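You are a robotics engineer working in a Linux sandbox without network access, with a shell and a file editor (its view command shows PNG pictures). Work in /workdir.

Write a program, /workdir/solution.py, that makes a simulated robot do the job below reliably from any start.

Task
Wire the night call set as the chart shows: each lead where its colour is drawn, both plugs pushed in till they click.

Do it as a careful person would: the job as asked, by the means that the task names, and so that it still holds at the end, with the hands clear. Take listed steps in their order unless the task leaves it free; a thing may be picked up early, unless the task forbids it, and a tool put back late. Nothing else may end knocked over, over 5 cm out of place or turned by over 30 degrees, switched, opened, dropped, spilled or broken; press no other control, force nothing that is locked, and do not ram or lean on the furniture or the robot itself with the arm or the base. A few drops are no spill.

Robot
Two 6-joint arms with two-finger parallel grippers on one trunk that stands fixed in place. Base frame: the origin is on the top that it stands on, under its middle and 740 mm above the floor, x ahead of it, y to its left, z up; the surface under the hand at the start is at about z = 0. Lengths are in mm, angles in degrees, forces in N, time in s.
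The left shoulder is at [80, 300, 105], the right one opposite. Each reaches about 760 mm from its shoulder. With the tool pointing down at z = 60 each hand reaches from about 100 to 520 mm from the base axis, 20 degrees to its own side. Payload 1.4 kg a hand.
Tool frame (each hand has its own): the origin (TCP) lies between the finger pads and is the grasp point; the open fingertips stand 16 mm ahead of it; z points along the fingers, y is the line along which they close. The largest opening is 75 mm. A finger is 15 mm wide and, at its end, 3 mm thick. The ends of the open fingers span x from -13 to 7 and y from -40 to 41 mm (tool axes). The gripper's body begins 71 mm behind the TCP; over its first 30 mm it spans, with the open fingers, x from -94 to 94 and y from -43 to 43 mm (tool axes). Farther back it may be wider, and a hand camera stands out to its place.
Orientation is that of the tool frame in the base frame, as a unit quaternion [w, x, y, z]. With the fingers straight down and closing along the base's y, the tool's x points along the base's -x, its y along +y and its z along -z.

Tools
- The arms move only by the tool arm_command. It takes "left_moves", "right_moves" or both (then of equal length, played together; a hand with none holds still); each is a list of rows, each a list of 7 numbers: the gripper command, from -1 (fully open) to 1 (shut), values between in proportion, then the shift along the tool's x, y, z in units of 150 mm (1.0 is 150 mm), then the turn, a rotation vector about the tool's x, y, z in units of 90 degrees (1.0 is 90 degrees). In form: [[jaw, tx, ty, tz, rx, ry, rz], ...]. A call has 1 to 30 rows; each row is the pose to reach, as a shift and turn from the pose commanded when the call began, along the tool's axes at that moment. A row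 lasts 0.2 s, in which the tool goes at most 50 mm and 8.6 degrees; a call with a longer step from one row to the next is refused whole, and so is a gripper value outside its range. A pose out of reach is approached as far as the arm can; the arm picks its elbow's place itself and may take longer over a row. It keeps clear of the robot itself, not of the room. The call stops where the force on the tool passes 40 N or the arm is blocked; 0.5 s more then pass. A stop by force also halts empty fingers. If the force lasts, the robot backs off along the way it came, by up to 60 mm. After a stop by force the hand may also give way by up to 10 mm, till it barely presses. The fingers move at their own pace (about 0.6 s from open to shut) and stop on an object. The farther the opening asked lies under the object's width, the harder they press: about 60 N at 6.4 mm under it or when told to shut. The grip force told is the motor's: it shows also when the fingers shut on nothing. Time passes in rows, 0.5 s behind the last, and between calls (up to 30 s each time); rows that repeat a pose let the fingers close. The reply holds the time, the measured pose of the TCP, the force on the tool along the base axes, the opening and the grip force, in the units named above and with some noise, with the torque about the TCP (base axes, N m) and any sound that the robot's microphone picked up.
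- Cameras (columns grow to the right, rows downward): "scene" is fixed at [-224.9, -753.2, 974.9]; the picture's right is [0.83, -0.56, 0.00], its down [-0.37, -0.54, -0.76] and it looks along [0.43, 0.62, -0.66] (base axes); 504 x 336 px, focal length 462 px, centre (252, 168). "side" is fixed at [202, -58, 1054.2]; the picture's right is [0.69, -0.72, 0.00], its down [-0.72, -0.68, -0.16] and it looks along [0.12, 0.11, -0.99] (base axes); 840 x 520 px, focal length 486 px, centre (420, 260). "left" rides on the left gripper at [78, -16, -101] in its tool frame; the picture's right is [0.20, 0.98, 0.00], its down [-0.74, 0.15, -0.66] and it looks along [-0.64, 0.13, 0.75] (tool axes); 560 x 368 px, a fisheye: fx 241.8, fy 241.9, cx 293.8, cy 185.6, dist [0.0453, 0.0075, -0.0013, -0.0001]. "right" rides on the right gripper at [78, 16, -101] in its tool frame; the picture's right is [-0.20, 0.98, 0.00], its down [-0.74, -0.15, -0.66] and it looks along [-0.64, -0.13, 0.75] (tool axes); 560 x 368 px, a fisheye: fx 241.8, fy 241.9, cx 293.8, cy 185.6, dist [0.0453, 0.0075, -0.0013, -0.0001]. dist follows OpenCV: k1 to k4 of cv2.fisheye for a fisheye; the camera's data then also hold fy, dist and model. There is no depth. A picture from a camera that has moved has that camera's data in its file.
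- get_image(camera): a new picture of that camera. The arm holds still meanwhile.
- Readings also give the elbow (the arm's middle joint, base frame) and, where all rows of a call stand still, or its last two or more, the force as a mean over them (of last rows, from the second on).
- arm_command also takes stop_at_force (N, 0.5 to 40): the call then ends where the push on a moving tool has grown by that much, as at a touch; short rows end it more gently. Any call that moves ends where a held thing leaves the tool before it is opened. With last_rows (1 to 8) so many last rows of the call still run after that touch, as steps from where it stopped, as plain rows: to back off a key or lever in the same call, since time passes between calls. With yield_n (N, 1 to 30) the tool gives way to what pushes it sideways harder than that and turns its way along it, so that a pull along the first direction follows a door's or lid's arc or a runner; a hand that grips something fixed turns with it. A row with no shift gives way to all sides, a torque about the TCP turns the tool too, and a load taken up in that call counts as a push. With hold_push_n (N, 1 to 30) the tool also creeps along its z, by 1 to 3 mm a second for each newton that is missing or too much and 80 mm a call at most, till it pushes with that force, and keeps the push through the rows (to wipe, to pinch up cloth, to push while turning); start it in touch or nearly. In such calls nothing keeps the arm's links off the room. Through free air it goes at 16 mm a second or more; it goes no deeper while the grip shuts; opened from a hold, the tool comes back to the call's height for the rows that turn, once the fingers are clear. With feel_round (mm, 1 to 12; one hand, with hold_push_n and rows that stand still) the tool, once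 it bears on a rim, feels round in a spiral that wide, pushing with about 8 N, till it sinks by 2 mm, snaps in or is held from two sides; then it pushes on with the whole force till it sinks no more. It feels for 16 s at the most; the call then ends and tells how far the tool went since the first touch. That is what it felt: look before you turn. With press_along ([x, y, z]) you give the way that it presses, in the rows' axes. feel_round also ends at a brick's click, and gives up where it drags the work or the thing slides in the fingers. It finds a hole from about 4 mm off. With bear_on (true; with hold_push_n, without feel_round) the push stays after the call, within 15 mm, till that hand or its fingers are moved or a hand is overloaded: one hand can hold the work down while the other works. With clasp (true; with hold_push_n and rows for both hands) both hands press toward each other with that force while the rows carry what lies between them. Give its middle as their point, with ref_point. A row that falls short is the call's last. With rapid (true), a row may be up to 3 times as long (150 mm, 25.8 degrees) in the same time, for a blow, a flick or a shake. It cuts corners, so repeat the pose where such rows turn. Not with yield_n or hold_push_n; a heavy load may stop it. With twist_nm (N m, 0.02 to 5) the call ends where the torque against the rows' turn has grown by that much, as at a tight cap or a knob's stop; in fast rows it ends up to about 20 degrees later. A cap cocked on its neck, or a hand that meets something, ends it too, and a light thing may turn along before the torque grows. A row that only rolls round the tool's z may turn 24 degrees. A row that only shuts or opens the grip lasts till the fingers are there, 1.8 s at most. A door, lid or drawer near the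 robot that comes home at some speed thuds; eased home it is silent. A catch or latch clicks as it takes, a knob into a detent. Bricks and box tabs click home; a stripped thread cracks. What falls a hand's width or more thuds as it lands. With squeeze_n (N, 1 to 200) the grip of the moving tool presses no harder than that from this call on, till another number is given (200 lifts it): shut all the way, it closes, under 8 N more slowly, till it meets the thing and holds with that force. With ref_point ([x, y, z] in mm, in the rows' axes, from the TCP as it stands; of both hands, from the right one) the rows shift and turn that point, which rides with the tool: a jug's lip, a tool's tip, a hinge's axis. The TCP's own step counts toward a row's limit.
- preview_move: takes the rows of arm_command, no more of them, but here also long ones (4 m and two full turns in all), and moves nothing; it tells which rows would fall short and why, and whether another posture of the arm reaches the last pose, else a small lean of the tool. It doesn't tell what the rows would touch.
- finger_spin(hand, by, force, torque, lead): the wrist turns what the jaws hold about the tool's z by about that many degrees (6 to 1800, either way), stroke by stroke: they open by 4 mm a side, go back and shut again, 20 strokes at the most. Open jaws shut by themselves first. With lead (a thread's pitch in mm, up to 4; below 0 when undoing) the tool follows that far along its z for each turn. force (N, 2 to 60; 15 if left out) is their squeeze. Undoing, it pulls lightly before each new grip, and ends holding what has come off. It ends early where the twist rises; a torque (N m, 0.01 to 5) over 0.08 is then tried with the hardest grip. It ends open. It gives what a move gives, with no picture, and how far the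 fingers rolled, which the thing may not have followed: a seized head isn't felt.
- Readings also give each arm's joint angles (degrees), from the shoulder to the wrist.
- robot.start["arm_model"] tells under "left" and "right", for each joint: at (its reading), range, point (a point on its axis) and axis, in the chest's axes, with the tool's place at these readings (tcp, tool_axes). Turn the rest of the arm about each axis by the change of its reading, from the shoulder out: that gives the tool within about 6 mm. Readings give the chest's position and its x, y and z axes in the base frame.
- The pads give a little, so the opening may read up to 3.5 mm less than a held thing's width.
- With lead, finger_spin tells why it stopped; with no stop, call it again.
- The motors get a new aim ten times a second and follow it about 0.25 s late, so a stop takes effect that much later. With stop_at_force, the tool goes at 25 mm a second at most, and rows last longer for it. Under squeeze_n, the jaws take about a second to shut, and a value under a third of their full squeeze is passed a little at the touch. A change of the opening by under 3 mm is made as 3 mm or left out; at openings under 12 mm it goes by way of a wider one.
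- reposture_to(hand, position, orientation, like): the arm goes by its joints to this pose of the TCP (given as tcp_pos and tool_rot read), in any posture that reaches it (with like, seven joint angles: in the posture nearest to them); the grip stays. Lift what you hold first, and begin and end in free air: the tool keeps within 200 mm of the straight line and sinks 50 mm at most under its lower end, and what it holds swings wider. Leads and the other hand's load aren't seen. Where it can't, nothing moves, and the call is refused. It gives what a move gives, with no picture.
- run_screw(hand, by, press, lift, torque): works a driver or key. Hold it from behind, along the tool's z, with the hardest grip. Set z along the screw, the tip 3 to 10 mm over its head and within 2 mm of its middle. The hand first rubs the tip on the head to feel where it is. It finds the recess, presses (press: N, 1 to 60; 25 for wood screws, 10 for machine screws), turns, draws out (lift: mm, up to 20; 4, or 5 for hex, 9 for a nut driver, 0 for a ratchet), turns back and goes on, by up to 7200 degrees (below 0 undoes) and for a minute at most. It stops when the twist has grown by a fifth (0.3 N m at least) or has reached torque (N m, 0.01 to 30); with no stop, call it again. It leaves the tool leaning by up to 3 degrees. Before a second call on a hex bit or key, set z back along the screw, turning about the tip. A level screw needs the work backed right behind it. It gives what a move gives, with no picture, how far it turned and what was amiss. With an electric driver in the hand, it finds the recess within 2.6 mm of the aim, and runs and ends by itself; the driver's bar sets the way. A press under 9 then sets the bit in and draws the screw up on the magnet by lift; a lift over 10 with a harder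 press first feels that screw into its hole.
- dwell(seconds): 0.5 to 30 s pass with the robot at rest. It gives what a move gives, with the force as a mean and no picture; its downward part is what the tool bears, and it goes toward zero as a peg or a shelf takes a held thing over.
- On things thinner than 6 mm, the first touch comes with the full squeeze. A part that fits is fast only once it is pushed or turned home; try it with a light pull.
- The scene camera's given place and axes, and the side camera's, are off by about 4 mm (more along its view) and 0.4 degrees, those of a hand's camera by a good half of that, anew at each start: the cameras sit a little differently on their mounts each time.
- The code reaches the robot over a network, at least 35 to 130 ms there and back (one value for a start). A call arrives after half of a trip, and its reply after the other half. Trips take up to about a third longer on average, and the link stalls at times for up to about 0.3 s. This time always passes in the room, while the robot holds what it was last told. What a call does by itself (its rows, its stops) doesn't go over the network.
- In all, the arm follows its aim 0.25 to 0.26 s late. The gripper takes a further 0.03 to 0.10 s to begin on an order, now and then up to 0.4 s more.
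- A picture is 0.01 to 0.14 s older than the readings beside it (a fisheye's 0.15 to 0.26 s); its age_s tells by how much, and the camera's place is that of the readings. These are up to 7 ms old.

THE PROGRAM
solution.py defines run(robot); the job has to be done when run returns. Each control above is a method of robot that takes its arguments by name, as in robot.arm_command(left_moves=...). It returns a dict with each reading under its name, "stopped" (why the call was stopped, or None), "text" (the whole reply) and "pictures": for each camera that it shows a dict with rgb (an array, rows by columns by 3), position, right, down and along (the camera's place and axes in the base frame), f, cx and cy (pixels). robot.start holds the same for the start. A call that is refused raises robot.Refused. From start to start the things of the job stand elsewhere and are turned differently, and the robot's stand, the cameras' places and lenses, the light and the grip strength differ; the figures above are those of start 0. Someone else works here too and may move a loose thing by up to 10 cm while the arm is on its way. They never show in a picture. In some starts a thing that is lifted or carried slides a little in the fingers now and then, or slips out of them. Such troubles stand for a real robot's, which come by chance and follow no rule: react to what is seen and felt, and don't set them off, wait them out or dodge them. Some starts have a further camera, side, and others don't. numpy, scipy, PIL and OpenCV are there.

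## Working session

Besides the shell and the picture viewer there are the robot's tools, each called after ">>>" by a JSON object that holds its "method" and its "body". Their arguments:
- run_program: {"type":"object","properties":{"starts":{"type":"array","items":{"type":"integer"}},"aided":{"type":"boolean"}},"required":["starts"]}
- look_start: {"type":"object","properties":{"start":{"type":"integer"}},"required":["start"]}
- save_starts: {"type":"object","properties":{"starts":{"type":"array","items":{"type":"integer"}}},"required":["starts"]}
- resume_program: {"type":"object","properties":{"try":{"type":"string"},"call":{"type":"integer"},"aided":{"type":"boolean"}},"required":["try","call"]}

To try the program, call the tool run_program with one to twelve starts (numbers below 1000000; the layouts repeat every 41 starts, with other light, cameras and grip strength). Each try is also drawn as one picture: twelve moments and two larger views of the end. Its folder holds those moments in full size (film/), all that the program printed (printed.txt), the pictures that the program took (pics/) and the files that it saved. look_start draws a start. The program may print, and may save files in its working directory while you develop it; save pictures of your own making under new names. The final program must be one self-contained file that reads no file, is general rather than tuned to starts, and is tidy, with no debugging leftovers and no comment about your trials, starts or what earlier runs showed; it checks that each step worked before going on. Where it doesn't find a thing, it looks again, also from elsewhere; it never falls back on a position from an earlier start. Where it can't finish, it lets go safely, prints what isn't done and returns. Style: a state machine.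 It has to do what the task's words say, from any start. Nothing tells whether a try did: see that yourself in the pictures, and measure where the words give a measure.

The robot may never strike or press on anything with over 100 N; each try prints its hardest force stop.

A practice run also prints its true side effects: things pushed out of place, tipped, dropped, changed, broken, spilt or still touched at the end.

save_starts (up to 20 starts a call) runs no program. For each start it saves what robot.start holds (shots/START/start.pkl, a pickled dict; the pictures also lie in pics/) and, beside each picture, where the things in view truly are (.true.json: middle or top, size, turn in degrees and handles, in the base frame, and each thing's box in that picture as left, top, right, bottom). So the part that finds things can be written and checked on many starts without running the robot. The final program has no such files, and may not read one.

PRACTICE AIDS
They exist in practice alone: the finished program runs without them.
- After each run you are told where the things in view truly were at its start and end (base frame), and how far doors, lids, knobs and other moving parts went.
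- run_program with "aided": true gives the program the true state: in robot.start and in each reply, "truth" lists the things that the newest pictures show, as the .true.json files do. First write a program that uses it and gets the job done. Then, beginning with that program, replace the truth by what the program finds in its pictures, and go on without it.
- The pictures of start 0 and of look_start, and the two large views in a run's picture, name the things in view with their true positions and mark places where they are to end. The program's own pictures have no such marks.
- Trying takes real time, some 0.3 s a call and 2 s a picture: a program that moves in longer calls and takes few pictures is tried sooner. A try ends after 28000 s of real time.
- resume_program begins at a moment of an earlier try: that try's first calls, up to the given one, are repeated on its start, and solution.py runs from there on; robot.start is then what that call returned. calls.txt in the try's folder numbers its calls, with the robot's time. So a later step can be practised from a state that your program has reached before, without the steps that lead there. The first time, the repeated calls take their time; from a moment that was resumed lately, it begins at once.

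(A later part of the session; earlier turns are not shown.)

```bash
cd /workdir/dev; cat m4.py m5.py
```

```text
# ---------------------------------------------------------------------------------------------------- moving

class Rig:
    """Moves the arms in the set's frame and takes their pictures.

    The joints are soft and stick: a joint that turns trails its aim by its friction, around a sag that depends on
    the posture and is learnt from the readings.  A push bends each joint by its torque, and the links by a little
    more that the motors don't read.  All this is added to the aim.
    """
    FRICTION = np.array([0.3, 0.6, 0.75, 0.5, 0.45, 0.35])
    STIFFNESS = np.array([80.0, 80, 80, 10, 10, 10])
    FLEX = np.array([0.0018, 0.0018, 0.0018, 0, 0, 0])

    def __init__(self, robot):
        self.robot, self.reading = robot, robot.start
        self.chains = {hand: Chain(robot.start, hand) for hand in HANDS}
        self.calibration = Calibration(robot.start, self.chains)
        self.angles = {hand: self.chains[hand].home.copy() for hand in HANDS}
        self.aim = {hand: self.chains[hand].home.copy() for hand in HANDS}
        self.sag = {hand: np.zeros(6) for hand in HANDS}
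        self.jaw = {hand: 75.0 for hand in HANDS}
        self.clicked = False

    def take(self, reading):
        self.reading = reading
        self.clicked |= any(line.startswith("heard") and ("snap" in line or "click" in line)
                            for line in reading["text"].splitlines())
        for hand, chain in self.chains.items():
            w, x, y, z = reading[hand + "_tool_rot"]
            tool = pose(Rotation.from_quat([x, y, z, w]).as_matrix(), reading[hand + "_tcp_pos"])
            joints = np.array(reading[hand + "_joint angles"])[Chain.JOINTS]
            solved = chain.solve(tool, joints)
            self.angles[hand] = joints if solved is None else solved

    def tool(self, hand):
        return self.calibration.tool(hand, self.angles[hand])

    def shoulder(self, hand):
        return apply(inverse(self.calibration.set_pose()), self.chains[hand].points[0])

    def opening(self, hand):
        return self.reading[hand + "_grip_width"]

    def reach(self, hand, goal, spare=5):
        """The readings at a pose, or None if a joint would come within spare degrees of its limit."""
        chain = self.chains[hand]
        in_base = self.calibration.set_pose() @ goal
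        swing = np.degrees(np.arctan2(*(in_base[:2, 3] - chain.points[0, :2])[::-1]))
        roll = np.clip(wrapped(yaw_of(in_base) + 180 - swing), -110, 110)
        seed = np.array([swing * chain.axes[0, 2], 15, 110, 35, 90, roll * chain.axes[5, 2]])
        angles = self.calibration.angles_for(hand, goal, seed)
        return angles if angles is not None and chain.margin(angles) > spare else None

    def rest_aim(self, hand):
        """Make the arm's aim the pose that it reads, so that it presses on nothing and its aim is known."""
        self.aim[hand] = self.angles[hand]
        try:
            self.take(self.robot.reposture_to(hand=hand, position=self.reading[hand + "_tcp_pos"],
                                              orientation=self.reading[hand + "_tool_rot"],
                                              like=self.reading[hand + "_joint angles"]))
        except self.robot.Refused:
            pass

    def rows(self, hand, aims):
        """Rows through the aims, with more of them where a step would be too long."""
        chain, kept, previous = self.chains[hand], [], self.aim[hand]
        for aim in aims:
            aim = np.clip(aim, chain.limits[:, 0] + 0.2, chain.limits[:, 1] - 0.2)
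            step = to_twist(inverse(chain.tool_at(previous)) @ chain.tool_at(aim))
            count = int(max(np.linalg.norm(step[:3]) / 46, np.linalg.norm(step[3:]) / 7.8)) + 1
            kept += list(np.linspace(previous, aim, count + 1)[1:])
            previous = aim
        return kept

    def send(self, aims, rest=0):
        """Play the joint aims (a list for each hand), with rest rows at the end."""
        aims = {hand: self.rows(hand, path) for hand, path in aims.items()}
        count = max(len(path) for path in aims.values()) + rest
        for first in range(0, count, 30):
            moves, last = {}, {}
            for hand, path in aims.items():
                part = (path + [path[-1]] * count)[first:min(first + 30, count)]
                origin = inverse(self.chains[hand].tool_at(self.aim[hand]))
                steps = [to_twist(origin @ self.chains[hand].tool_at(angles)) / [150, 150, 150, 90, 90, 90] for angles in part]
                moves[hand + "_moves"] = [[1 - 2 * self.jaw[hand] / 75, *map(float, step)] for step in steps]
                last[hand] = part[-1]
            try:
                self.take(self.robot.arm_command(**moves))
            except self.robot.Refused as refusal:
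                raise Trouble(refusal)
            stop = self.reading["stopped"]
            if stop:
                for hand in aims:
                    self.rest_aim(hand)
                raise Trouble(stop)
            self.aim.update(last)

    def plan(self, hand, goals, pace):
        """The readings along straight lines through the goals, at about pace mm a row."""
        angles, here, path = self.angles[hand], self.tool(hand), []
        for goal in goals:
            shift, turn = goal[:3, 3] - here[:3, 3], to_twist(inverse(here) @ goal)[3:]
            rows = int(max(np.linalg.norm(shift) / pace, np.linalg.norm(turn) / 6.5)) + 1
            shares = np.arange(1, rows + 1) / rows
            for share in np.r_[shares[:-1], 1 - 0.3 / rows, 1] if goal is goals[-1] else shares:
                between = shifted(here @ from_twist(np.r_[0, 0, 0, turn * share]), shift * share)
                angles = self.calibration.angles_for(hand, between, angles)
                if angles is None or self.chains[hand].margin(angles) < -8:
                    raise Trouble("the way is out of reach")
                path.append(angles)
            here = goal
        return path

    def angles_at(self, hand, goal):
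        return self.plan(hand, [goal], 1000)[-1]

    def aims_along(self, hand, path):
        """The aims that make the joints follow a path, and the way that each joint turns last."""
        way, previous, aims = np.zeros(6), self.angles[hand], []
        lead = np.clip(self.aim[hand] - self.angles[hand] - self.sag[hand], -self.FRICTION, self.FRICTION)
        for angles in path:
            turning = np.abs(angles - previous) > 0.1
            way = np.where(turning, np.sign(angles - previous), way)
            previous = np.where(turning, angles, previous)
            lead = np.where(turning, 0.8 * way * self.FRICTION, lead)
            aims.append(angles + self.sag[hand] + lead)
        return aims, way

    def move(self, goals, pace=45, rest=0, touching=False):
        """Move each hand along straight lines through its goals, and check that it gets there."""
        plans = {hand: self.aims_along(hand, self.plan(hand, poses, pace)) for hand, poses in goals.items()}
        self.send({hand: aims for hand, (aims, _) in plans.items()}, rest)
        for hand, (_, way) in plans.items():
            if np.linalg.norm(self.tool(hand)[:3, 3] - goals[hand][-1][:3, 3]) > 25:
                self.rest_aim(hand)
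                raise Trouble("the %s hand is held back" % hand)
            if not touching:
                lead = self.aim[hand] - self.angles[hand] - self.sag[hand]
                friction = np.where(way != 0, 0.8 * way * self.FRICTION, np.clip(lead, -self.FRICTION, self.FRICTION))
                self.sag[hand] = np.clip(self.sag[hand] + 0.5 * np.clip(lead - friction, -0.6, 0.6), -2.5, 2.5)

    def settle(self, hand, start, goal, trim):
        """Go from start to the nearby goal so that every joint arrives from one side, which ends repeatably."""
        first, last = (self.angles_at(hand, place) + self.sag[hand] + trim for place in (start, goal))
        way = np.where(last - first < -0.15, -1, 1)
        lead = way * self.FRICTION
        self.send({hand: [first - lead, first - lead - 0.5 * way, first, first + lead]
                   + [first + (last - first) * share + lead for share in (0.4, 0.7, 0.9, 1)]})

    def torques(self, hand, angles, point, force):
        """The joints' torques while a point of the tool pushes along x."""
        levers = np.degrees(self.chains[hand].jacobian(angles + self.calibration.error(hand), point)[:3]) / 1000
        return levers.T @ self.calibration.set_pose()[:3, 0] * force

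    def pushing(self, hand, goal, point, force):
        """The aim that keeps the tool at goal while a point of it pushes along x."""
        angles = self.angles_at(hand, goal)
        return angles + self.sag[hand] + np.degrees(self.torques(hand, angles, point, force) * (1 / self.STIFFNESS + self.FLEX))

    def strongest(self, hand, point):
        """The push along x, by a point of the tool, at which a joint gives way nearly as far as the arm allows."""
        return 24 / np.abs(np.degrees(self.torques(hand, self.angles[hand], point, 1) / self.STIFFNESS)).max()

    def bent_tool(self, hand, point, force):
        """Where the tool is while a point of it pushes along x."""
        angles = self.angles[hand]
        return self.calibration.tool(hand, angles - np.degrees(self.torques(hand, angles, point, force) * self.FLEX))

    def set_jaw(self, hand, opening):
        """Open or shut the fingers.  A stop halts them, so they are then told once more."""
        self.jaw[hand] = opening
        try:
            self.send({hand: [self.aim[hand]]}, rest=1)
        except Trouble:
            self.send({hand: [self.aim[hand]]}, rest=1)

    def look(self, hand, search=False, learn=True):
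        """A picture with its pose.  Without learn it leaves the calibration alone, as for an arm that is bent by a push."""
        picture = self.robot.get_image(camera=hand)["pictures"][hand]
        angles = self.chains[hand].solve(camera_pose(picture) @ inverse(self.calibration.nominal[hand]), self.angles[hand])
        view = View(picture, hand, self.angles[hand] if angles is None else angles, self.opening(hand))
        (self.calibration if learn else copy.deepcopy(self.calibration)).locate(view, search)
        return view


# ---------------------------------------------------------------------------------------------------- planning

TILT = 34
CARRY_HEIGHT = 130
CORNER = np.array([6.0, 0, 16])
CAMERA_CASE = grid((62, 96), (-34, 0, 34), (-118, -84))
# Sections of a finger (tool axes): z, the x of its front and back edges, and its thickness.
FINGER_SECTIONS = np.array([[16, -6, 6, 3], [-10, -25, 7, 8], [-35, -43, 7, 24], [-52, -65, 7, 25], [-62, -94, 7, 25]])


def fingers_at(point, yaw, tilt=TILT):
    """The hand's pose that has the lowest corner of its fingers at a point."""
    tool = hand_pose(point, yaw, tilt)
    return shifted(tool, -tool[:3, :3] @ CORNER)


def grip_of(frame, height=0.0, turned=False):
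    """The hand's pose for gripping a plug or cord on the table from behind or, turned, from its front."""
    return fingers_at([*apply(frame, [6 if turned else -6, 0, 0])[:2], height], yaw_of(frame) + 180 * turned)


def usual_hold(kind):
    """A plug's pose in the hand that has gripped it as planned."""
    plug = plug_pose([0, 0, kind.radius], 0)
    return inverse(grip_of(plug)) @ plug


def plug_facing(socket, kind, roll, offset, turn=(0, 0, 0)):
    """The pose of a plug, rolled about its pin, that has its tip at an offset from a socket's mouth, turned about that mouth."""
    mouth = from_twist([0, SOCKET_Y[socket], SOCKET_Z, *turn]) @ from_twist([0, 0, 0, roll, 0, 0])
    return mouth @ plug_pose(np.add([-kind.tip, 0, 0], offset), 0)


def raised(tool, height):
    return shifted(tool, [0, 0, max(0, height - tool[2, 3])])


def lifted_off(tool):
    """The pose in which the open fingers have left what they gripped."""
    return tool @ pose(np.eye(3), [-13, 0, -34])


def bearing(tool):
    """The yaw along which a hand's camera looks."""
    return np.degrees(np.arctan2(-tool[0, 1], tool[1, 1]))


def hand_fits(tool, opening, filled):
    """Whether the hand can come down to this pose past the units and the plugs in the filled sockets."""
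    sections = np.linspace(FINGER_SECTIONS[:-1], FINGER_SECTIONS[1:], 5).reshape(-1, 4)
    finger = np.concatenate([grid(np.linspace(front, back, 4), [opening / 2, opening / 2 + thickness], [z])
                             for z, front, back, thickness in sections])
    x, y, z = apply(tool, np.r_[finger, finger * [1, -1, 1], BODY, CAMERA_CASE]).T
    top = np.select([x > 14, x > -1.5, x > -14], [100, 86, 17], -10) * (np.abs(y) < 375)
    for socket in filled:
        top = np.maximum(top, np.select([x > -33, x > -50], [52, 45]) * (np.abs(y - SOCKET_Y[socket]) < 10))
    return not np.any((top > 0) & (z < top))


class Errand:
    """One plug's way.

    A hand grips the plug, or its cord some length behind it.  Where other cords lie over the plug, the fingers come
    down behind them and run up to the plug, which shoves them aside.  The hand takes the plug to a socket, or lays it
    down so that the gripped part comes to a spot.
    """
    RUN_UPS = (0, 8, 16, 24, 32, 42, 52, 64)

    def __init__(self, plug, hand, frame, behind=0, turned=False):
        self.plug, self.kind, self.hand, self.frame, self.behind, self.turned = plug, plug.kind, hand, frame, behind, turned
        self.radius = 2.0 if behind else plug.kind.radius
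        self.opening = 2 * self.radius + (16 if behind else 12)
        self.run_up = self.setbacks = 0
        self.socket = self.roll = self.spot = None

    def tool(self, height, frame=None):
        return grip_of(self.frame if frame is None else frame, height, self.turned)

    def landing(self):
        """The pose that the fingers come down at."""
        return self.frame @ pose(np.eye(3), [-self.run_up, 0, 0])

    def landing_opening(self):
        return self.opening if self.run_up < 24 else 15

    def clutter(self, tabletops):
        """Maps (1 mm a cell) of what lies around the place to grip: along, across, and what is low, high and of this lead."""
        along, across = np.arange(-80, 12), np.arange(-17, 18)
        ground = pose(self.frame[:3, :3], self.frame[:3, 3] * [1, 1, 0]) @ plug_pose([0, 0, 0], 180 * self.turned)
        points = apply(ground, grid(along, across, [2, 6, 10, 14, 19, 25, 32, 40])).reshape(-1, 8, 3)
        foreign = occupied(tabletops, points, others(self.plug.colour)).reshape(len(along), len(across), 8)
        own = occupied(tabletops, points[:, :2], [self.plug.colour]).reshape(len(along), len(across), 2)
        return along[:, None], np.abs(across), foreign[..., :4].max(axis=2), foreign[..., 4:].max(axis=2), own.max(axis=2)

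    def in_the_way(self, clutter):
        """How much the fingers would meet on their way, in square mm of cord that they land on."""
        along, across, low, high, own = clutter
        under = (along >= -13 - self.run_up) & (along <= 7 - self.run_up)
        passed = (along > 7 - self.run_up) & (along <= 7) & (across < self.opening / 2 + 3)
        fingers = np.interp(across - self.landing_opening() / 2, [1, 5], [1, 0])
        beside = across > np.where(along > -20, self.radius + 4, 7)
        return float((under * fingers * np.maximum(low, 0.3 * high * (across < 5))).sum()
                     + 0.04 * (passed * low).sum() + 0.5 * ((under * fingers + passed) * beside * own).sum())

    def pull(self, tabletops):
        """How far the plug has to be drawn back to come out from under other cords."""
        kind, along = self.kind, np.arange(-12 - self.run_up - self.behind, self.kind.tip + 2)
        points = apply(self.plug.frame, grid(along, [-4, 0, 4], np.arange(2, 38, 5))).reshape(len(along), -1, 3)
        under = occupied(tabletops, points, others(self.plug.colour)).max(axis=1) > 0.6
        return 0 if self.turned or under.sum() < 3 else min(kind.tip + 10 - along[under].min(), 100)


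class Planner:
    """Chooses what to do next with the plugs that lie on the table.

    A lead is wired from the plug that leads the way, so that its legs don't cross, and before the leads that would
    come to lie on it.  Tried holds the places where something was done before: these are shunned.
    """

    def __init__(self, rig, wiring, filled, tabletops, plugs, tried):
        self.rig, self.wiring, self.filled, self.tabletops, self.plugs = rig, wiring, filled, tabletops, plugs
        self.tried = tried

    def sockets(self, colour, filled):
        return [socket for socket, wanted in enumerate(self.wiring) if wanted == colour and (socket in self.filled) == filled]

    def tries(self, colour, places, within):
        return sum(np.linalg.norm((places - place)[..., :2], axis=-1) < within for other, place in self.tried if other == colour)

    def can_grip(self, hand, tool, spare=8):
        return hand_fits(tool, 28, self.filled) and all(self.rig.reach(hand, raised(tool, z), spare) is not None
                                                        for z in (0, CARRY_HEIGHT))

    def roll_at(self, hand, socket, held=None):
        """How the hand is rolled at a socket, or None if it can't serve it.

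        Leaning toward its own side, a hand reaches farther across and shares the push among its wrist's joints.
        """
        kind = KINDS[self.wiring[socket]]
        for roll in np.array([38, 30, 20, 10]) * (-1 if hand == "left" else 1):
            home = plug_facing(socket, kind, roll, [kind.pin, 0, 0]) @ inverse(usual_hold(kind) if held is None else held)
            if (hand_fits(home, 2 * kind.radius + 12, self.filled) and self.rig.reach(hand, home, 26) is not None
                    and self.rig.reach(hand, raised(home, CARRY_HEIGHT), 12) is not None):
                return roll
        return None

    def best_run_up(self, errand):
        """Give the errand the run-up with which the fingers meet least, and tell what that costs."""
        clutter, costs = errand.clutter(self.tabletops), {}
        for errand.run_up in [0] if errand.behind or errand.turned else Errand.RUN_UPS:
            if not errand.run_up or self.rig.reach(errand.hand, errand.tool(0, errand.landing()), 6) is not None:
                costs[errand.run_up] = (errand.in_the_way(clutter) + errand.run_up / 10
                                        + 20 * self.tries(errand.plug.colour, errand.landing()[:3, 3], 12))
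        errand.run_up = min(costs, key=costs.get)
        return costs[errand.run_up] + 5 * self.tries(errand.plug.colour, errand.frame[:3, 3], 40)

    def encloses(self, plug, other):
        """Whether another lead's plug lies beside this plug's cord, where that cord would sweep it along."""
        behind, beside, _ = apply(inverse(plug.frame), other.position)
        return other.colour != plug.colour and -190 < behind < -45 and abs(beside) < 36

    def lead_cost(self, colour):
        """What speaks against wiring this lead next."""
        if self.sockets(colour, True):
            return -25
        ys, cost = SOCKET_Y[self.sockets(colour, False)], 0
        for other in [plug for plug in self.plugs if plug.colour != colour]:
            enclosing = [plug.colour for plug in self.plugs if self.encloses(plug, other)]
            draped = np.interp(max(ys.min() - other.position[1], other.position[1] - ys.max()), [10, 40], [1, 0])
            cost += draped * (4 if enclosing else 2) + 8 * (colour in enclosing)
        return cost

    def socket_cost(self, plug, socket):
        """What speaks against this socket: crossing the lead's other leg, and keeping the hand from plugs that lie before it."""
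        y, cost = SOCKET_Y[socket], 0
        for other in [other for other in self.plugs if other is not plug]:
            cost += (4 * np.interp(abs(other.position[1] - y), [25, 50], [1, 0]) * np.interp(other.position[0], [-110, -70], [0, 1])
                     * (3 if other.colour == plug.colour else 1))
            if other.colour == plug.colour:
                side = np.sign(plug.position[1] - other.position[1])
                cost += 5 * (side != np.sign(y - SOCKET_Y[self.sockets(plug.colour, False)].mean()))
                cost += 7 * (side != np.sign(y - other.position[1]))
        return cost

    def free_spot(self, errand):
        """A clear place to lay the plug down in, best of all one from where a hand can easily take it to a socket."""
        plug, radius = errand.plug, errand.kind.radius
        places = grid(np.arange(-244, -99, 12), np.arange(-408, 409, 12), [radius])
        around = grid(np.arange(-36, 40, 3), np.arange(-27, 28, 3), [3 - radius])
        costs = cords_at(self.tabletops, places[:, None] + around, others(plug.colour)) @ np.exp(-(around[:, :2] ** 2).sum(axis=1) / 30 ** 2)
        costs += np.linalg.norm(places - plug.position, axis=1) / 100 + 10 * self.tries(plug.colour, places, 45)
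        for other in self.plugs:
            costs += 50 * (np.linalg.norm(places - other.position, axis=1) < 45)
        for socket in self.sockets(plug.colour, True):
            costs += np.maximum(np.linalg.norm(places - [errand.behind - 40, SOCKET_Y[socket], 0], axis=1) - 290 + errand.behind, 0)
        order = np.argsort(costs)
        order = order[np.sort(np.unique(places[order] // 48, axis=0, return_index=True)[1])]
        takers = [hand for hand in HANDS if any(self.roll_at(hand, socket) for socket in self.sockets(plug.colour, False))]
        spots = []
        for yaw in np.sign(plug.yaw) * np.array([0, 35, 60, 80]) if errand.turned else [0]:
            for cost, place in zip(costs[order], places[order]):
                lying = plug_pose(place, yaw)
                sprung = shifted(lying, 45 * unit(plug.position - place + 1e-6) * [0, 1, 0])
                spot = shifted(lying, -errand.behind * heading(yaw))
                if cost < 50 and self.can_grip(errand.hand, errand.tool(0, spot)):
                    able = [hand for hand in HANDS if self.can_grip(hand, grip_of(lying))]
                    handy = any(hand in takers and self.can_grip(hand, grip_of(sprung)) for hand in able)
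                    spots += [(cost + abs(yaw) / 8 + 25 * (not handy), spot)] * bool(able)
                    if handy:
                        break
        return min(spots, key=lambda spot: spot[0])[1] if spots else None

    def ways(self, plug):
        """The errands that bring a plug on, each with its cost.  The spot of one without a socket is still to be found."""
        found = []
        for hand in HANDS:
            taking = Errand(plug, hand, plug.frame)
            if self.can_grip(hand, taking.tool(0)):
                cost = self.best_run_up(taking) + 3 * (not self.can_grip(hand, taking.tool(0), 22))
                found.append((cost + 16, taking))
                for socket in self.sockets(plug.colour, False):
                    errand = copy.copy(taking)
                    errand.socket, errand.roll = socket, self.roll_at(hand, socket)
                    if errand.roll:
                        across = abs(SOCKET_Y[socket] - self.rig.shoulder(hand)[1])
                        found.append((cost + self.socket_cost(plug, socket) + across / 200, errand))
        if not any(cost < 30 for cost, _ in found):
            for behind, frame in [(0, plug.frame), *follow_cord(self.tabletops, plug)]:
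                for errand in [Errand(plug, hand, frame, behind, turned) for hand in HANDS for turned in (False, True)]:
                    if (behind or errand.turned) and self.can_grip(errand.hand, errand.tool(0)):
                        found.append((28 + behind / 8 + 4 * errand.turned + self.best_run_up(errand), errand))
        return [(cost + self.lead_cost(plug.colour), errand) for cost, errand in found]

    def reseating(self):
        """The errand for a plug that sticks in its socket without having clicked, if there is one."""
        for socket, colour in enumerate(self.wiring):
            lying = sum(plug.colour == colour for plug in self.plugs)
            if socket not in self.filled and lying < len(self.sockets(colour, False)) and in_socket(self.tabletops, socket, colour):
                for hand in sorted(HANDS, key=lambda hand: abs(SOCKET_Y[socket] - self.rig.shoulder(hand)[1])):
                    roll = self.roll_at(hand, socket)
                    if roll:
                        frame = plug_facing(socket, KINDS[colour], roll, [0.7 * KINDS[colour].pin, 0, 0])
                        errand = Errand(Sighting(self.tabletops[0], colour, frame, 1, 1), hand, frame)
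                        errand.socket, errand.roll = socket, roll
                        return errand
        return None

    def choose(self):
        for _, errand in sorted((way for plug in self.plugs for way in self.ways(plug)), key=lambda way: way[0])[:12]:
            if errand.socket is None:
                errand.spot = self.free_spot(errand)
            if errand.socket is not None or errand.spot is not None:
                return errand
        return None
```

```bash
cd /workdir/dev; cat m6.py; cat dbg.py
```

```text
# ---------------------------------------------------------------------------------------------------- the job

class Job:
    """The state machine.  Each state is a method that does one step, checks it and returns the next state."""
    # The cameras' x and z, the hands' tilt, and how far apart they go.
    LOOKOUTS = [(-235, 255, 7, 0), (-268, 235, -8, 0), (-160, 220, 4, 70)]
    CHART_LOOKOUTS = [("left", -150, 40, 280), ("right", -150, -40, 280), ("left", -90, 60, 260), ("right", -90, -60, 300)]
    PECKS = [(0, 0), (0, 0), (0, 2), (0, -2), (2, 0), (-2, 0)]
    MOST_ROUNDS, MOST_TROUBLES = 70, 25

    def __init__(self, robot):
        self.rig = Rig(robot)
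        self.wiring, self.filled, self.unlocated = None, set(), set(HANDS)
        self.tabletops, self.plugs, self.tried = [], [], []
        self.errand = self.held = self.lead = self.empty_sag = None
        self.pecks = self.presses = self.troubles = self.rounds = 0

    def run(self, state=None):
        state = state or self.begin
        while state:
            try:
                state = state()
            except (Trouble, ValueError, IndexError, cv2.error) as trouble:
                print("trouble in %s: %s" % (state.__name__, trouble))
                self.troubles += 1
                state = self.recover if self.troubles < self.MOST_TROUBLES + 5 else self.finish

    # ------------------------------------------------------------ helpers

    def missing(self, colour):
        """How many plugs of a colour aren't in yet."""
        return 2 - sum(self.wiring[socket] == colour for socket in self.filled)

    def planner(self):
        return Planner(self.rig, self.wiring, self.filled, self.tabletops, self.plugs, self.tried)

    def lookout(self, hand, x, y, z, tilt):
        """The pose that has the hand's camera at a point, tilted as little more than asked as the wrist allows."""
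        for tilt in range(tilt, tilt + 40, 2):
            tool = hand_pose([0, 0, 0], 0, tilt)
            tool = shifted(tool, [x, y, z] - (tool @ self.rig.calibration.mount(hand))[:3, 3])
            if self.rig.reach(hand, tool, 4) is not None:
                return tool
        raise Trouble("a lookout is out of reach")

    def parked(self, hand):
        x, z, tilt, _ = self.LOOKOUTS[0]
        return self.lookout(hand, x, self.rig.shoulder(hand)[1] + (130 if hand == "left" else -130), z, tilt)

    def way_to(self, hand, goal, height=95):
        """Up, across and down to a goal."""
        first, last = raised(self.rig.tool(hand), height), raised(goal, height)
        halfway = hand_pose((first[:3, 3] + last[:3, 3]) / 2, (bearing(first) + bearing(last)) / 2, TILT)
        return [first] + [halfway] * int(abs(bearing(first) - bearing(last)) > 100) + [last, goal]

    def go_alone(self, hand, goal):
        """Bring one hand to a goal while the other makes room."""
        other = HANDS[hand == "left"]
        self.rig.move({hand: self.way_to(hand, goal), other: [self.parked(other)]}, rest=1)

    def look_over(self, x, z, tilt, shift):
        """What the hands' cameras show of the table, each from two places."""
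        rig, tabletops = self.rig, []
        middle = (rig.shoulder("left")[1] + rig.shoulder("right")[1]) / 2
        stops = [(290 + shift, np.clip(shift - 95, middle - 200, middle - 40)),
                 (np.clip(95 - shift, middle + 40, middle + 200), -290 - shift)]
        for stop in sorted(stops, key=lambda stop: sum(abs(rig.tool(hand)[1, 3] - y) for hand, y in zip(HANDS, stop))):
            rig.move({hand: self.way_to(hand, self.lookout(hand, x, y, z, tilt)) for hand, y in zip(HANDS, stop)}, rest=1)
            for hand in HANDS:
                view = rig.look(hand, search=hand in self.unlocated)
                self.unlocated = self.unlocated - {hand} if view.marks else self.unlocated | {hand}
                tabletops += [Tabletop(view)] if view.marks else []
        return tabletops

    def tip_in_hand(self):
        return apply(self.held, [self.errand.kind.tip, 0, 0])

    def tip(self, tool):
        """Where the held plug's tip is from its socket's mouth."""
        return apply(tool, self.tip_in_hand()) - [0, SOCKET_Y[self.errand.socket], SOCKET_Z]

    def facing(self, depth, turn=(0, 0, 0)):
        errand = self.errand
        return plug_facing(errand.socket, errand.kind, errand.roll, [depth, *self.PECKS[self.pecks]], turn) @ inverse(self.held)

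    def beside_socket(self, depth):
        """The hand's pose that has the held plug before the plain front of the unit."""
        y = SOCKET_Y[self.errand.socket]
        neighbour = SOCKET_Y[np.abs(SOCKET_Y - y).argsort()[1]]
        return shifted(self.facing(depth), [0, 14 * np.sign(neighbour - y), 0])

    def pushing(self, depth, force, turn=(0, 0, 0)):
        """The aim that pushes the plug along its socket with a force."""
        return self.rig.pushing(self.errand.hand, self.facing(depth, turn), self.tip_in_hand(), force) + self.lead

    def lean(self, depth, force, turn=(0, 0, 0), rows=2):
        """Push, and tell how deep the plug is then and by what turn it is askew."""
        rig, hand = self.rig, self.errand.hand
        rig.send({hand: np.linspace(rig.aim[hand], self.pushing(depth, force, turn), rows + 1)[1:]})
        tool = rig.bent_tool(hand, self.tip_in_hand(), force)
        return self.tip(tool)[0], np.degrees(np.cross([1, 0, 0], (tool @ self.held)[:3, 0]))

    def rock(self, depth, force, turn, angle):
        """Push while the plug's rear end goes round in a small circle, which frees the joints of their friction."""
        circle = np.linspace(0, 2 * np.pi, 7)
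        rocks = angle * np.c_[1.5 * np.sin(circle), np.cos(circle), np.sin(circle)]
        self.rig.send({self.errand.hand: [self.pushing(depth, force, np.add(turn, rock)) for rock in rocks]})

    def shut(self):
        rig, hand = self.rig, self.errand.hand
        self.empty_sag, self.pecks, self.presses = rig.sag[hand], 0, 0
        rig.set_jaw(hand, 0)
        self.check_hold()

    def check_hold(self):
        """A plug has to show its width; a cord sinks into the pads, and has only to be alone between them."""
        opening = self.rig.opening(self.errand.hand)
        if opening > 4.5 if self.errand.behind else abs(opening - (2 * self.errand.radius - 1.5)) > 1.5:
            self.held = None
            raise Trouble("the fingers are shut on %.1f mm" % opening)

    # ------------------------------------------------------------ finding things

    def begin(self):
        rig = self.rig
        for hand in HANDS:
            rig.calibration.locate(View(rig.robot.start["pictures"][hand], hand, rig.angles[hand], rig.opening(hand)), True)
        for hand in HANDS:
            rig.rest_aim(hand)
        return self.survey

    def survey(self):
        """Look over the table and the sockets, from further places while plugs are missing."""
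        self.rig.jaw = {hand: 20.0 if self.wiring else 75.0 for hand in HANDS}
        self.errand, self.tabletops, seen = None, [], []
        for lookout in self.LOOKOUTS:
            tabletops = self.look_over(*lookout)
            self.tabletops += tabletops
            self.filled = {socket for socket in self.filled if in_socket(self.tabletops, socket, self.wiring[socket]) is not False}
            seen = distinct(seen + [plug for tabletop in tabletops for plug in tabletop.plugs(filter(self.missing, KINDS))])
            self.plugs = [plug for colour in KINDS for plug in [plug for plug in seen if plug.colour == colour][:self.missing(colour)]]
            if len(self.tabletops) >= 4 and sum(plug.fit > 0.75 for plug in self.plugs) == len(SOCKET_Y) - len(self.filled):
                break
        if not self.tabletops:
            raise Trouble("the set isn't seen")
        return self.choose if self.wiring else self.read_chart

    def read_chart(self):
        for hand, x, y, z in self.CHART_LOOKOUTS:
            self.go_alone(hand, self.lookout(hand, x, y, z, 72))
            self.wiring = wiring_on_chart(self.rig.look(hand, learn=False))
            if self.wiring:
                return self.choose
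        raise Trouble("the chart can't be read")

    def choose(self):
        self.rounds += 1
        if len(self.filled) == len(SOCKET_Y) or self.rounds > self.MOST_ROUNDS or self.troubles >= self.MOST_TROUBLES:
            return self.finish
        self.errand = self.planner().reseating()
        if self.errand:
            return self.regrip
        self.errand = self.planner().choose()
        if self.errand is None:
            raise Trouble("no plug can be reached")
        return self.approach

    # ------------------------------------------------------------ taking a plug

    def approach(self):
        """Hover over the place to grip, and look at it closely."""
        rig, errand, hand = self.rig, self.errand, self.errand.hand
        planned, expected = errand.frame, self.planner().best_run_up(errand)
        rig.jaw[hand] = 0.0
        self.go_alone(hand, errand.tool(60, planned @ pose(np.eye(3), [-min(errand.run_up, 25), 0, 0])))
        tabletop = Tabletop(rig.look(hand))
        self.tabletops.append(tabletop)
        seen = sorted(tabletop.plugs([errand.plug.colour], errand.plug.position, 45),
                      key=lambda plug: np.linalg.norm(plug.position - errand.plug.position))
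        if seen:
            self.plugs[self.plugs.index(errand.plug)] = errand.plug = seen[0]
        if errand.behind:
            frame = tabletop.fit_cord(errand.plug.colour, planned)
        else:
            frame = seen[0].frame if seen else planned if tabletop.covers(errand.plug) else None
        if frame is None:
            raise Trouble("the %s lead isn't where it was" % errand.plug.colour)
        errand.frame, moved = frame, to_twist(inverse(planned) @ frame)
        if np.linalg.norm(moved[:3]) > 15 or abs(moved[5]) > 25 or self.planner().best_run_up(errand) > expected + 15:
            return self.choose
        return self.reach_down if self.planner().can_grip(hand, errand.tool(0), 3) else self.choose

    def reach_down(self):
        """Come down with shut fingers, so that no cord gets between them, open them low, and run up to the place to grip."""
        rig, errand, hand = self.rig, self.errand, self.errand.hand
        landing, height = errand.landing(), -2 if errand.behind else 0
        rig.move({hand: [errand.tool(50, landing), errand.tool(2 * errand.kind.radius + 5, landing)]}, pace=20)
        rig.set_jaw(hand, errand.landing_opening())
        rig.move({hand: [errand.tool(height, landing)]}, pace=6, touching=True)
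        if errand.run_up:
            rig.set_jaw(hand, errand.opening)
            rig.move({hand: [errand.tool(height)]}, pace=8, touching=True)
        miss = apply(rig.look(hand).tool(), CORNER) - apply(errand.tool(0), CORNER)
        if miss[2] > 4 or np.linalg.norm(miss) > 8:
            raise Trouble("the fingers are held off the %s lead" % errand.plug.colour)
        return self.grip

    def grip(self):
        rig, errand, hand = self.rig, self.errand, self.errand.hand
        self.shut()
        held = inverse(rig.look(hand).tool()) @ errand.frame
        along, across = unit(held[:3, 0] * [1, 0, 1]), np.array([0, np.sign(held[1, 1]), 0])
        self.held = pose(np.stack([along, across, np.cross(along, across)], axis=1), held[:3, 3] * [1, 0, 1])
        pull, tool = errand.pull(self.tabletops), shifted(rig.tool(hand), [0, 0, 4])
        while pull > 0 and rig.reach(hand, shifted(tool, -pull * errand.frame[:3, 0]), 2) is None:
            pull -= 10
        if pull > 0:
            rig.move({hand: [tool, shifted(tool, -pull * errand.frame[:3, 0])]}, pace=15, touching=True)
        return self.lay_down if errand.socket is None else self.carry

    def regrip(self):
        """Take hold of a plug that sticks in its socket."""
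        rig, errand, hand = self.rig, self.errand, self.errand.hand
        goal = errand.frame @ inverse(usual_hold(errand.kind))
        rig.jaw[hand] = errand.opening
        self.go_alone(hand, lifted_off(goal))
        rig.look(hand)
        rig.move({hand: [goal]}, pace=6, touching=True)
        self.shut()
        self.held, self.lead = usual_hold(errand.kind), rig.aim[hand] - rig.angles[hand] - rig.sag[hand]
        return self.withdraw

    def lay_down(self):
        """Put the gripped part on its spot.  A plug that hangs by its cord is trailed into line on the way."""
        rig, errand, hand = self.rig, self.errand, self.errand.hand
        self.tried += [(errand.plug.colour, errand.spot[:3, 3])]
        goal, trail = errand.tool(1, errand.spot), 0.7 * errand.behind * errand.spot[:3, 0]
        rig.move({hand: self.way_to(hand, shifted(goal, trail + [0, 0, 16]), 85) + [shifted(goal, [0, 0, 12])]}, pace=28, touching=True)
        rig.move({hand: [goal]}, pace=6, touching=True)
        return self.release

    def release(self):
        rig, hand = self.rig, self.errand.hand
        rig.set_jaw(hand, self.errand.opening)
        if self.empty_sag is not None:
            rig.sag[hand] = self.empty_sag
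        self.held = self.empty_sag = None
        rig.move({hand: [lifted_off(rig.tool(hand))]}, pace=15, touching=True)
        return self.survey

    # ------------------------------------------------------------ plugging it in

    def carry(self):
        """Lift the cord clear of the other leads, and bring the plug over its socket."""
        rig, hand = self.rig, self.errand.hand
        rig.move({hand: self.way_to(hand, raised(self.beside_socket(-22), 100), CARRY_HEIGHT)}, pace=30)
        self.check_hold()
        rig.look(hand)
        return self.inspect

    def inspect(self):
        """Find how the plug sits in the fingers now: a light touch on the unit tells how far forward, a picture the rest."""
        rig, errand, hand = self.rig, self.errand, self.errand.hand
        rig.move({hand: [self.beside_socket(-14)]}, pace=18, touching=True)
        rig.send({hand: np.linspace(rig.aim[hand], rig.pushing(hand, self.beside_socket(3), self.tip_in_hand(), 4), 7)[1:]}, rest=1)
        self.check_hold()
        view = rig.look(hand, learn=False)
        for _ in range(2):
            self.held = self.held @ plug_pose([-self.tip(view.tool())[0], 0, 0], 0)
            held = fit_held(view, errand.plug.colour, self.held, self.wood(hand))
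            self.held = self.held if held is None else held
        away = shifted(rig.tool(hand), [-11, 0, 0])
        errand.roll = self.planner().roll_at(hand, errand.socket, self.held)
        shift = to_twist(inverse(usual_hold(errand.kind)) @ self.held)
        if errand.roll is None or abs(shift[0]) > 9 or abs(shift[4]) > 18:
            raise Trouble("the plug sits askew in the fingers")
        rig.move({hand: [away, self.facing(-13)]}, pace=9, touching=True)
        return self.align

    def wood(self, hand):
        return np.median([tabletop.wood for tabletop in self.tabletops if tabletop.view.hand == hand], axis=0)

    def align(self):
        """Bring the pin in line with the socket, just short of it."""
        rig, hand, trim = self.rig, self.errand.hand, np.zeros(6)
        for attempt in range(5):
            goal = self.facing(-5)
            rig.settle(hand, self.facing(-13), goal, trim)
            miss = np.linalg.norm((self.tip(rig.look(hand).tool()) - self.tip(goal))[1:])
            if miss < 0.8 + 0.15 * attempt:
                break
            trim = np.clip(trim + 0.8 * (rig.angles_at(hand, goal) - rig.angles[hand]), -2.5, 2.5)
        self.check_hold()
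        if miss > 3:
            raise Trouble("the plug can't be brought in line")
        self.lead = rig.aim[hand] - rig.angles[hand] - rig.sag[hand]
        return self.enter

    def enter(self):
        """Push lightly; a pin that stays on the socket's rim is tried again a little beside."""
        rig, entered = self.rig, max(3.2, self.errand.kind.pin / 4)
        rig.clicked = False
        self.lean(-1, 1, rows=3)
        self.lean(0, 7, rows=5)
        depth, _ = self.lean(5, 10)
        if depth < entered and not rig.clicked:
            self.rock(5, 10, (0, 0, 0), 1.5)
            depth, _ = self.lean(5, 11)
        if depth > entered or rig.clicked:
            return self.press
        self.lean(-8, 0, rows=3)
        if self.pecks + 1 == len(self.PECKS):
            raise Trouble("the plug doesn't find its socket")
        self.pecks += 1
        return self.inspect

    def press(self):
        """Push straight, and harder whenever the plug stands still, till it clicks."""
        rig, hand, pin = self.rig, self.errand.hand, self.errand.kind.pin
        force, strongest, turn, stalls = 10, min(rig.strongest(hand, self.tip_in_hand()), 28), np.zeros(3), 0
        depth, gain = self.tip(rig.bent_tool(hand, self.tip_in_hand(), force))[0], pin - 12
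        try:
            while not rig.clicked and stalls < 4:
                goal = min(depth + 5, pin + 1)
                if gain < 3:
                    stalls += force >= strongest
                    force = min(force + 3, strongest * (1 + 0.03 * stalls))
                    if force > 15:
                        self.rock(goal, force - 1, turn, 1.5 + 0.4 * stalls)
                if not rig.clicked:
                    reached, askew = self.lean(goal, force, turn)
                    depth, gain, turn = reached, reached - depth, np.clip(turn - 0.6 * askew, -3, 3)
            self.lean(min(depth, pin) if not rig.clicked else pin, 0, rows=3)
        except Trouble:
            self.check_hold()
        if not rig.clicked:
            return self.withdraw
        self.filled.add(self.errand.socket)
        return self.release

    def withdraw(self):
        """Draw out a plug that hasn't been heard to click.  One that is all the way in and holds fast is home."""
        rig, hand = self.rig, self.errand.hand
        depth = self.tip(rig.look(hand, learn=False).tool())[0]
        for force in range(-3, -20, -3):
            before = np.inf
            while -6 < depth < before - 2:
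                before, (depth, _) = depth, self.lean(depth - 5, force)
        self.lean(depth if depth > 0 else -12, 0, rows=3)
        self.presses += 1
        if depth > self.errand.kind.pin - 2:
            self.filled.add(self.errand.socket)
            return self.release
        if depth > -3 or self.presses > 1 + (self.errand.frame[2, 3] > 30):
            raise Trouble("the plug doesn't click")
        return self.inspect

    # ------------------------------------------------------------ when something went wrong, and the end

    def recover(self):
        """Lay down what the hand still holds, or else let go, and look anew."""
        rig, errand = self.rig, self.errand
        if errand is None:
            return self.survey if self.troubles < self.MOST_TROUBLES else self.finish
        self.tried.append((errand.plug.colour, errand.landing()[:3, 3]))
        errand.setbacks += 1
        if self.held is None or rig.opening(errand.hand) < 5 or errand.setbacks > 2:
            return self.release
        tool = shifted(rig.tool(errand.hand), [-12, 0, 0])
        errand.spot = self.planner().free_spot(errand) if errand.setbacks == 1 else None
        if errand.spot is None:
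            errand.spot = plug_pose([min(tool[0, 3], -90), tool[1, 3], 0], bearing(tool) + 180 * errand.turned)
        rig.move({errand.hand: [tool]}, pace=10, touching=True)
        return self.lay_down

    def finish(self):
        """Leave the hands open and clear, and tell what isn't done."""
        for hand in HANDS:
            try:
                self.rig.set_jaw(hand, 40.0)
                self.rig.move({hand: self.way_to(hand, self.parked(hand))}, touching=True)
            except Trouble as trouble:
                print("the %s hand isn't parked: %s" % (hand, trouble))
        undone = [colour for colour in KINDS if self.missing(colour)]
        print("Not wired: " + ", ".join(undone) if undone else "All five leads are wired as the chart shows.")


def run(robot):
    Job(robot).run()
import pickle, time, os, traceback
np.set_printoptions(precision=1, suppress=True, linewidth=220)
class Spy:
    def __init__(s, robot):
        s.robot, s.start, s.Refused, s.log = robot, robot.start, robot.Refused, [('start', {}, robot.start, {})]
        s.job = None; s.state = ''; s.first = 0
    def __getattr__(s, name):
        if name.startswith('__'): raise AttributeError(name)
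        def call(**kw):
            r = getattr(s.robot, name)(**kw); s.log.append((name, kw, r, dict(state=s.state, n=s.first+len(s.log))))
            for l in r['text'].split('\n'):
                if l.startswith('stopped') or (l.startswith('heard') and l != 'heard: snap'): say('     !!', l)
            return r
        return call
_print, _out = print, []
def say(*a): _out.append(' '.join(map(str, a)))
def print(*a): say(*a); _print(*a)
def truth(r, colour):
    return [(t['centre'], t['yaw']+90, t['tilt']-90) for t in r.get('truth', []) if t['name'] == colour + ' plug']
def snapshot(job):
    rig = {k: v for k, v in job.rig.__dict__.items() if k not in ('robot', 'chains', 'calibration', 'look')}
    cal = {k: v for k, v in job.rig.calibration.__dict__.items() if k in ('state', 'spread', 'last_angles')}
    return copy.deepcopy(dict(rig=rig, cal=cal, filled=job.filled, wiring=job.wiring, tried=job.tried))
def trace(job, spy):
    rig = job.rig; spy.snaps = {}
    def wrap(name):
        f = getattr(job, name)
        def g():
            spy.state = name; n = spy.first + len(spy.log) - 1; t = time.process_time()
            if name == 'survey': spy.snaps[n] = snapshot(job)
            try: return f()
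            except (ValueError, IndexError, cv2.error): say(traceback.format_exc()); raise
            finally:
                t = time.process_time() - t; e = job.errand; txt = ''
                if name == 'survey': txt = ' '.join('%s(%d,%d,%d f%.2f)' % (p.colour[:3], *p.position[:2], p.yaw, p.fit) for p in job.plugs) + ' marks ' + str([t_.view.marks for t_ in job.tabletops])
                try:
                    if name == 'choose' and e and len(job.filled) < 10: txt = '%s %s(%d,%d,%d) behind %d turned %d runup %d way %.0f roll %s -> %s' % (e.hand, e.plug.colour, *e.plug.position[:2], e.plug.yaw, e.behind, e.turned, e.run_up, e.in_the_way(e.clutter(job.tabletops)), e.roll, e.socket if e.spot is None else (e.spot[:2,3], round(yaw_of(e.spot))))
                    if name == 'approach': txt = '%s yaw %.1f fit %.2f cord %.2f runup %d way %.0f pull %d' % (e.frame[:2,3], yaw_of(e.frame), e.plug.fit, e.plug.cord, e.run_up, e.in_the_way(e.clutter(job.tabletops)), e.pull(job.tabletops))
                    if name in ('grip', 'inspect') and job.held is not None: txt = 'held %s w %.1f roll %s sag %s' % (to_twist(inverse(usual_hold(e.kind)) @ job.held), rig.opening(e.hand), e.roll, rig.sag[e.hand])
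                    if name == 'read_chart': txt = str(job.wiring)
                except Exception as x: txt = 'TRACEFAIL ' + repr(x)
                say('#%d t%.0f cpu%.1f %s: %s' % (n, rig.reading['clock'], t, name, txt))
        g.__name__ = name
        setattr(job, name, g)
    for name, f in list(Job.__dict__.items()):
        if callable(f) and name in STATES: wrap(name)
    look0, lean0 = rig.look, job.lean
    def look(hand, **kw):
        v = look0(hand, **kw); e = job.errand
        spy.log[-1][3].update(hand=hand, camera=v.camera, mount=v.mount, opening=v.opening, angles=v.angles, marks=v.marks, held=job.held, colour=e and e.plug.colour, socket=e and e.socket, plug=e and e.frame, set=rig.calibration.set_pose(), filled=set(job.filled))
        if spy.state in ('inspect', 'align', 'enter', 'withdraw') and job.held is not None and e.socket is not None:
            mine = apply(rig.calibration.set_pose() @ v.tool() @ job.held, [(e.kind.pin - 9)/2, 0, 0])
            say('     look %s marks %d tip %s turn %s' % (spy.state, v.marks, job.tip(v.tool()), to_twist(v.tool() @ job.held)[3:]), [(np.array(t[0]) - mine, t[2]) for t in truth(spy.log[-1][2], e.plug.colour) if np.linalg.norm(np.array(t[0]) - mine) < 30])
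        return v
    def lean(depth, force, *a, **kw):
        r = lean0(depth, force, *a, **kw)
        say('     lean %.1f %.0f -> %.1f askew %s e %.1f Fx %.0f %s' % (depth, force, r[0], r[1], np.abs(rig.aim[job.errand.hand]-rig.angles[job.errand.hand]).max(), rig.reading[job.errand.hand+'_ft_force'][0], 'CLICK' if rig.clicked else ''))
        return r
    rig.look, job.lean = look, lean
STATES = 'begin reach_down read_chart survey choose approach grip inspect carry align enter press withdraw regrip release lay_down recover check finish give_up'.split()
def run(robot):
    spy = Spy(robot); snap = None
    if 'RESUME' in globals():
        L = pickle.load(open('/workdir/runs/%s/log.pkl' % RESUME[0], 'rb')); spy.start = L['log'][0][2]; snap = L['snaps'][RESUME[1]]; spy.first = RESUME[1]; spy.log = [L['log'][0]]
    job = Job(spy); trace(job, spy); job.MOST_ROUNDS = globals().get('ROUNDS', 26)
    if snap:
        job.rig.__dict__.update(snap['rig']); job.rig.calibration.__dict__.update(snap['cal']); job.filled, job.wiring = snap['filled'], snap['wiring']
        job.unlocated, job.tried = set(), snap.get('tried', [])
    try: job.run(job.survey if snap else None)
    except Exception: print(traceback.format_exc())
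    finally:
        print('FILLED', sorted(job.filled), 'troubles', job.troubles, 'rounds', job.rounds)
        open('trace.txt', 'w').write('\n'.join(_out) + '\n')
        pickle.dump(dict(log=spy.log, snaps=spy.snaps), open('log.pkl', 'wb'))
```

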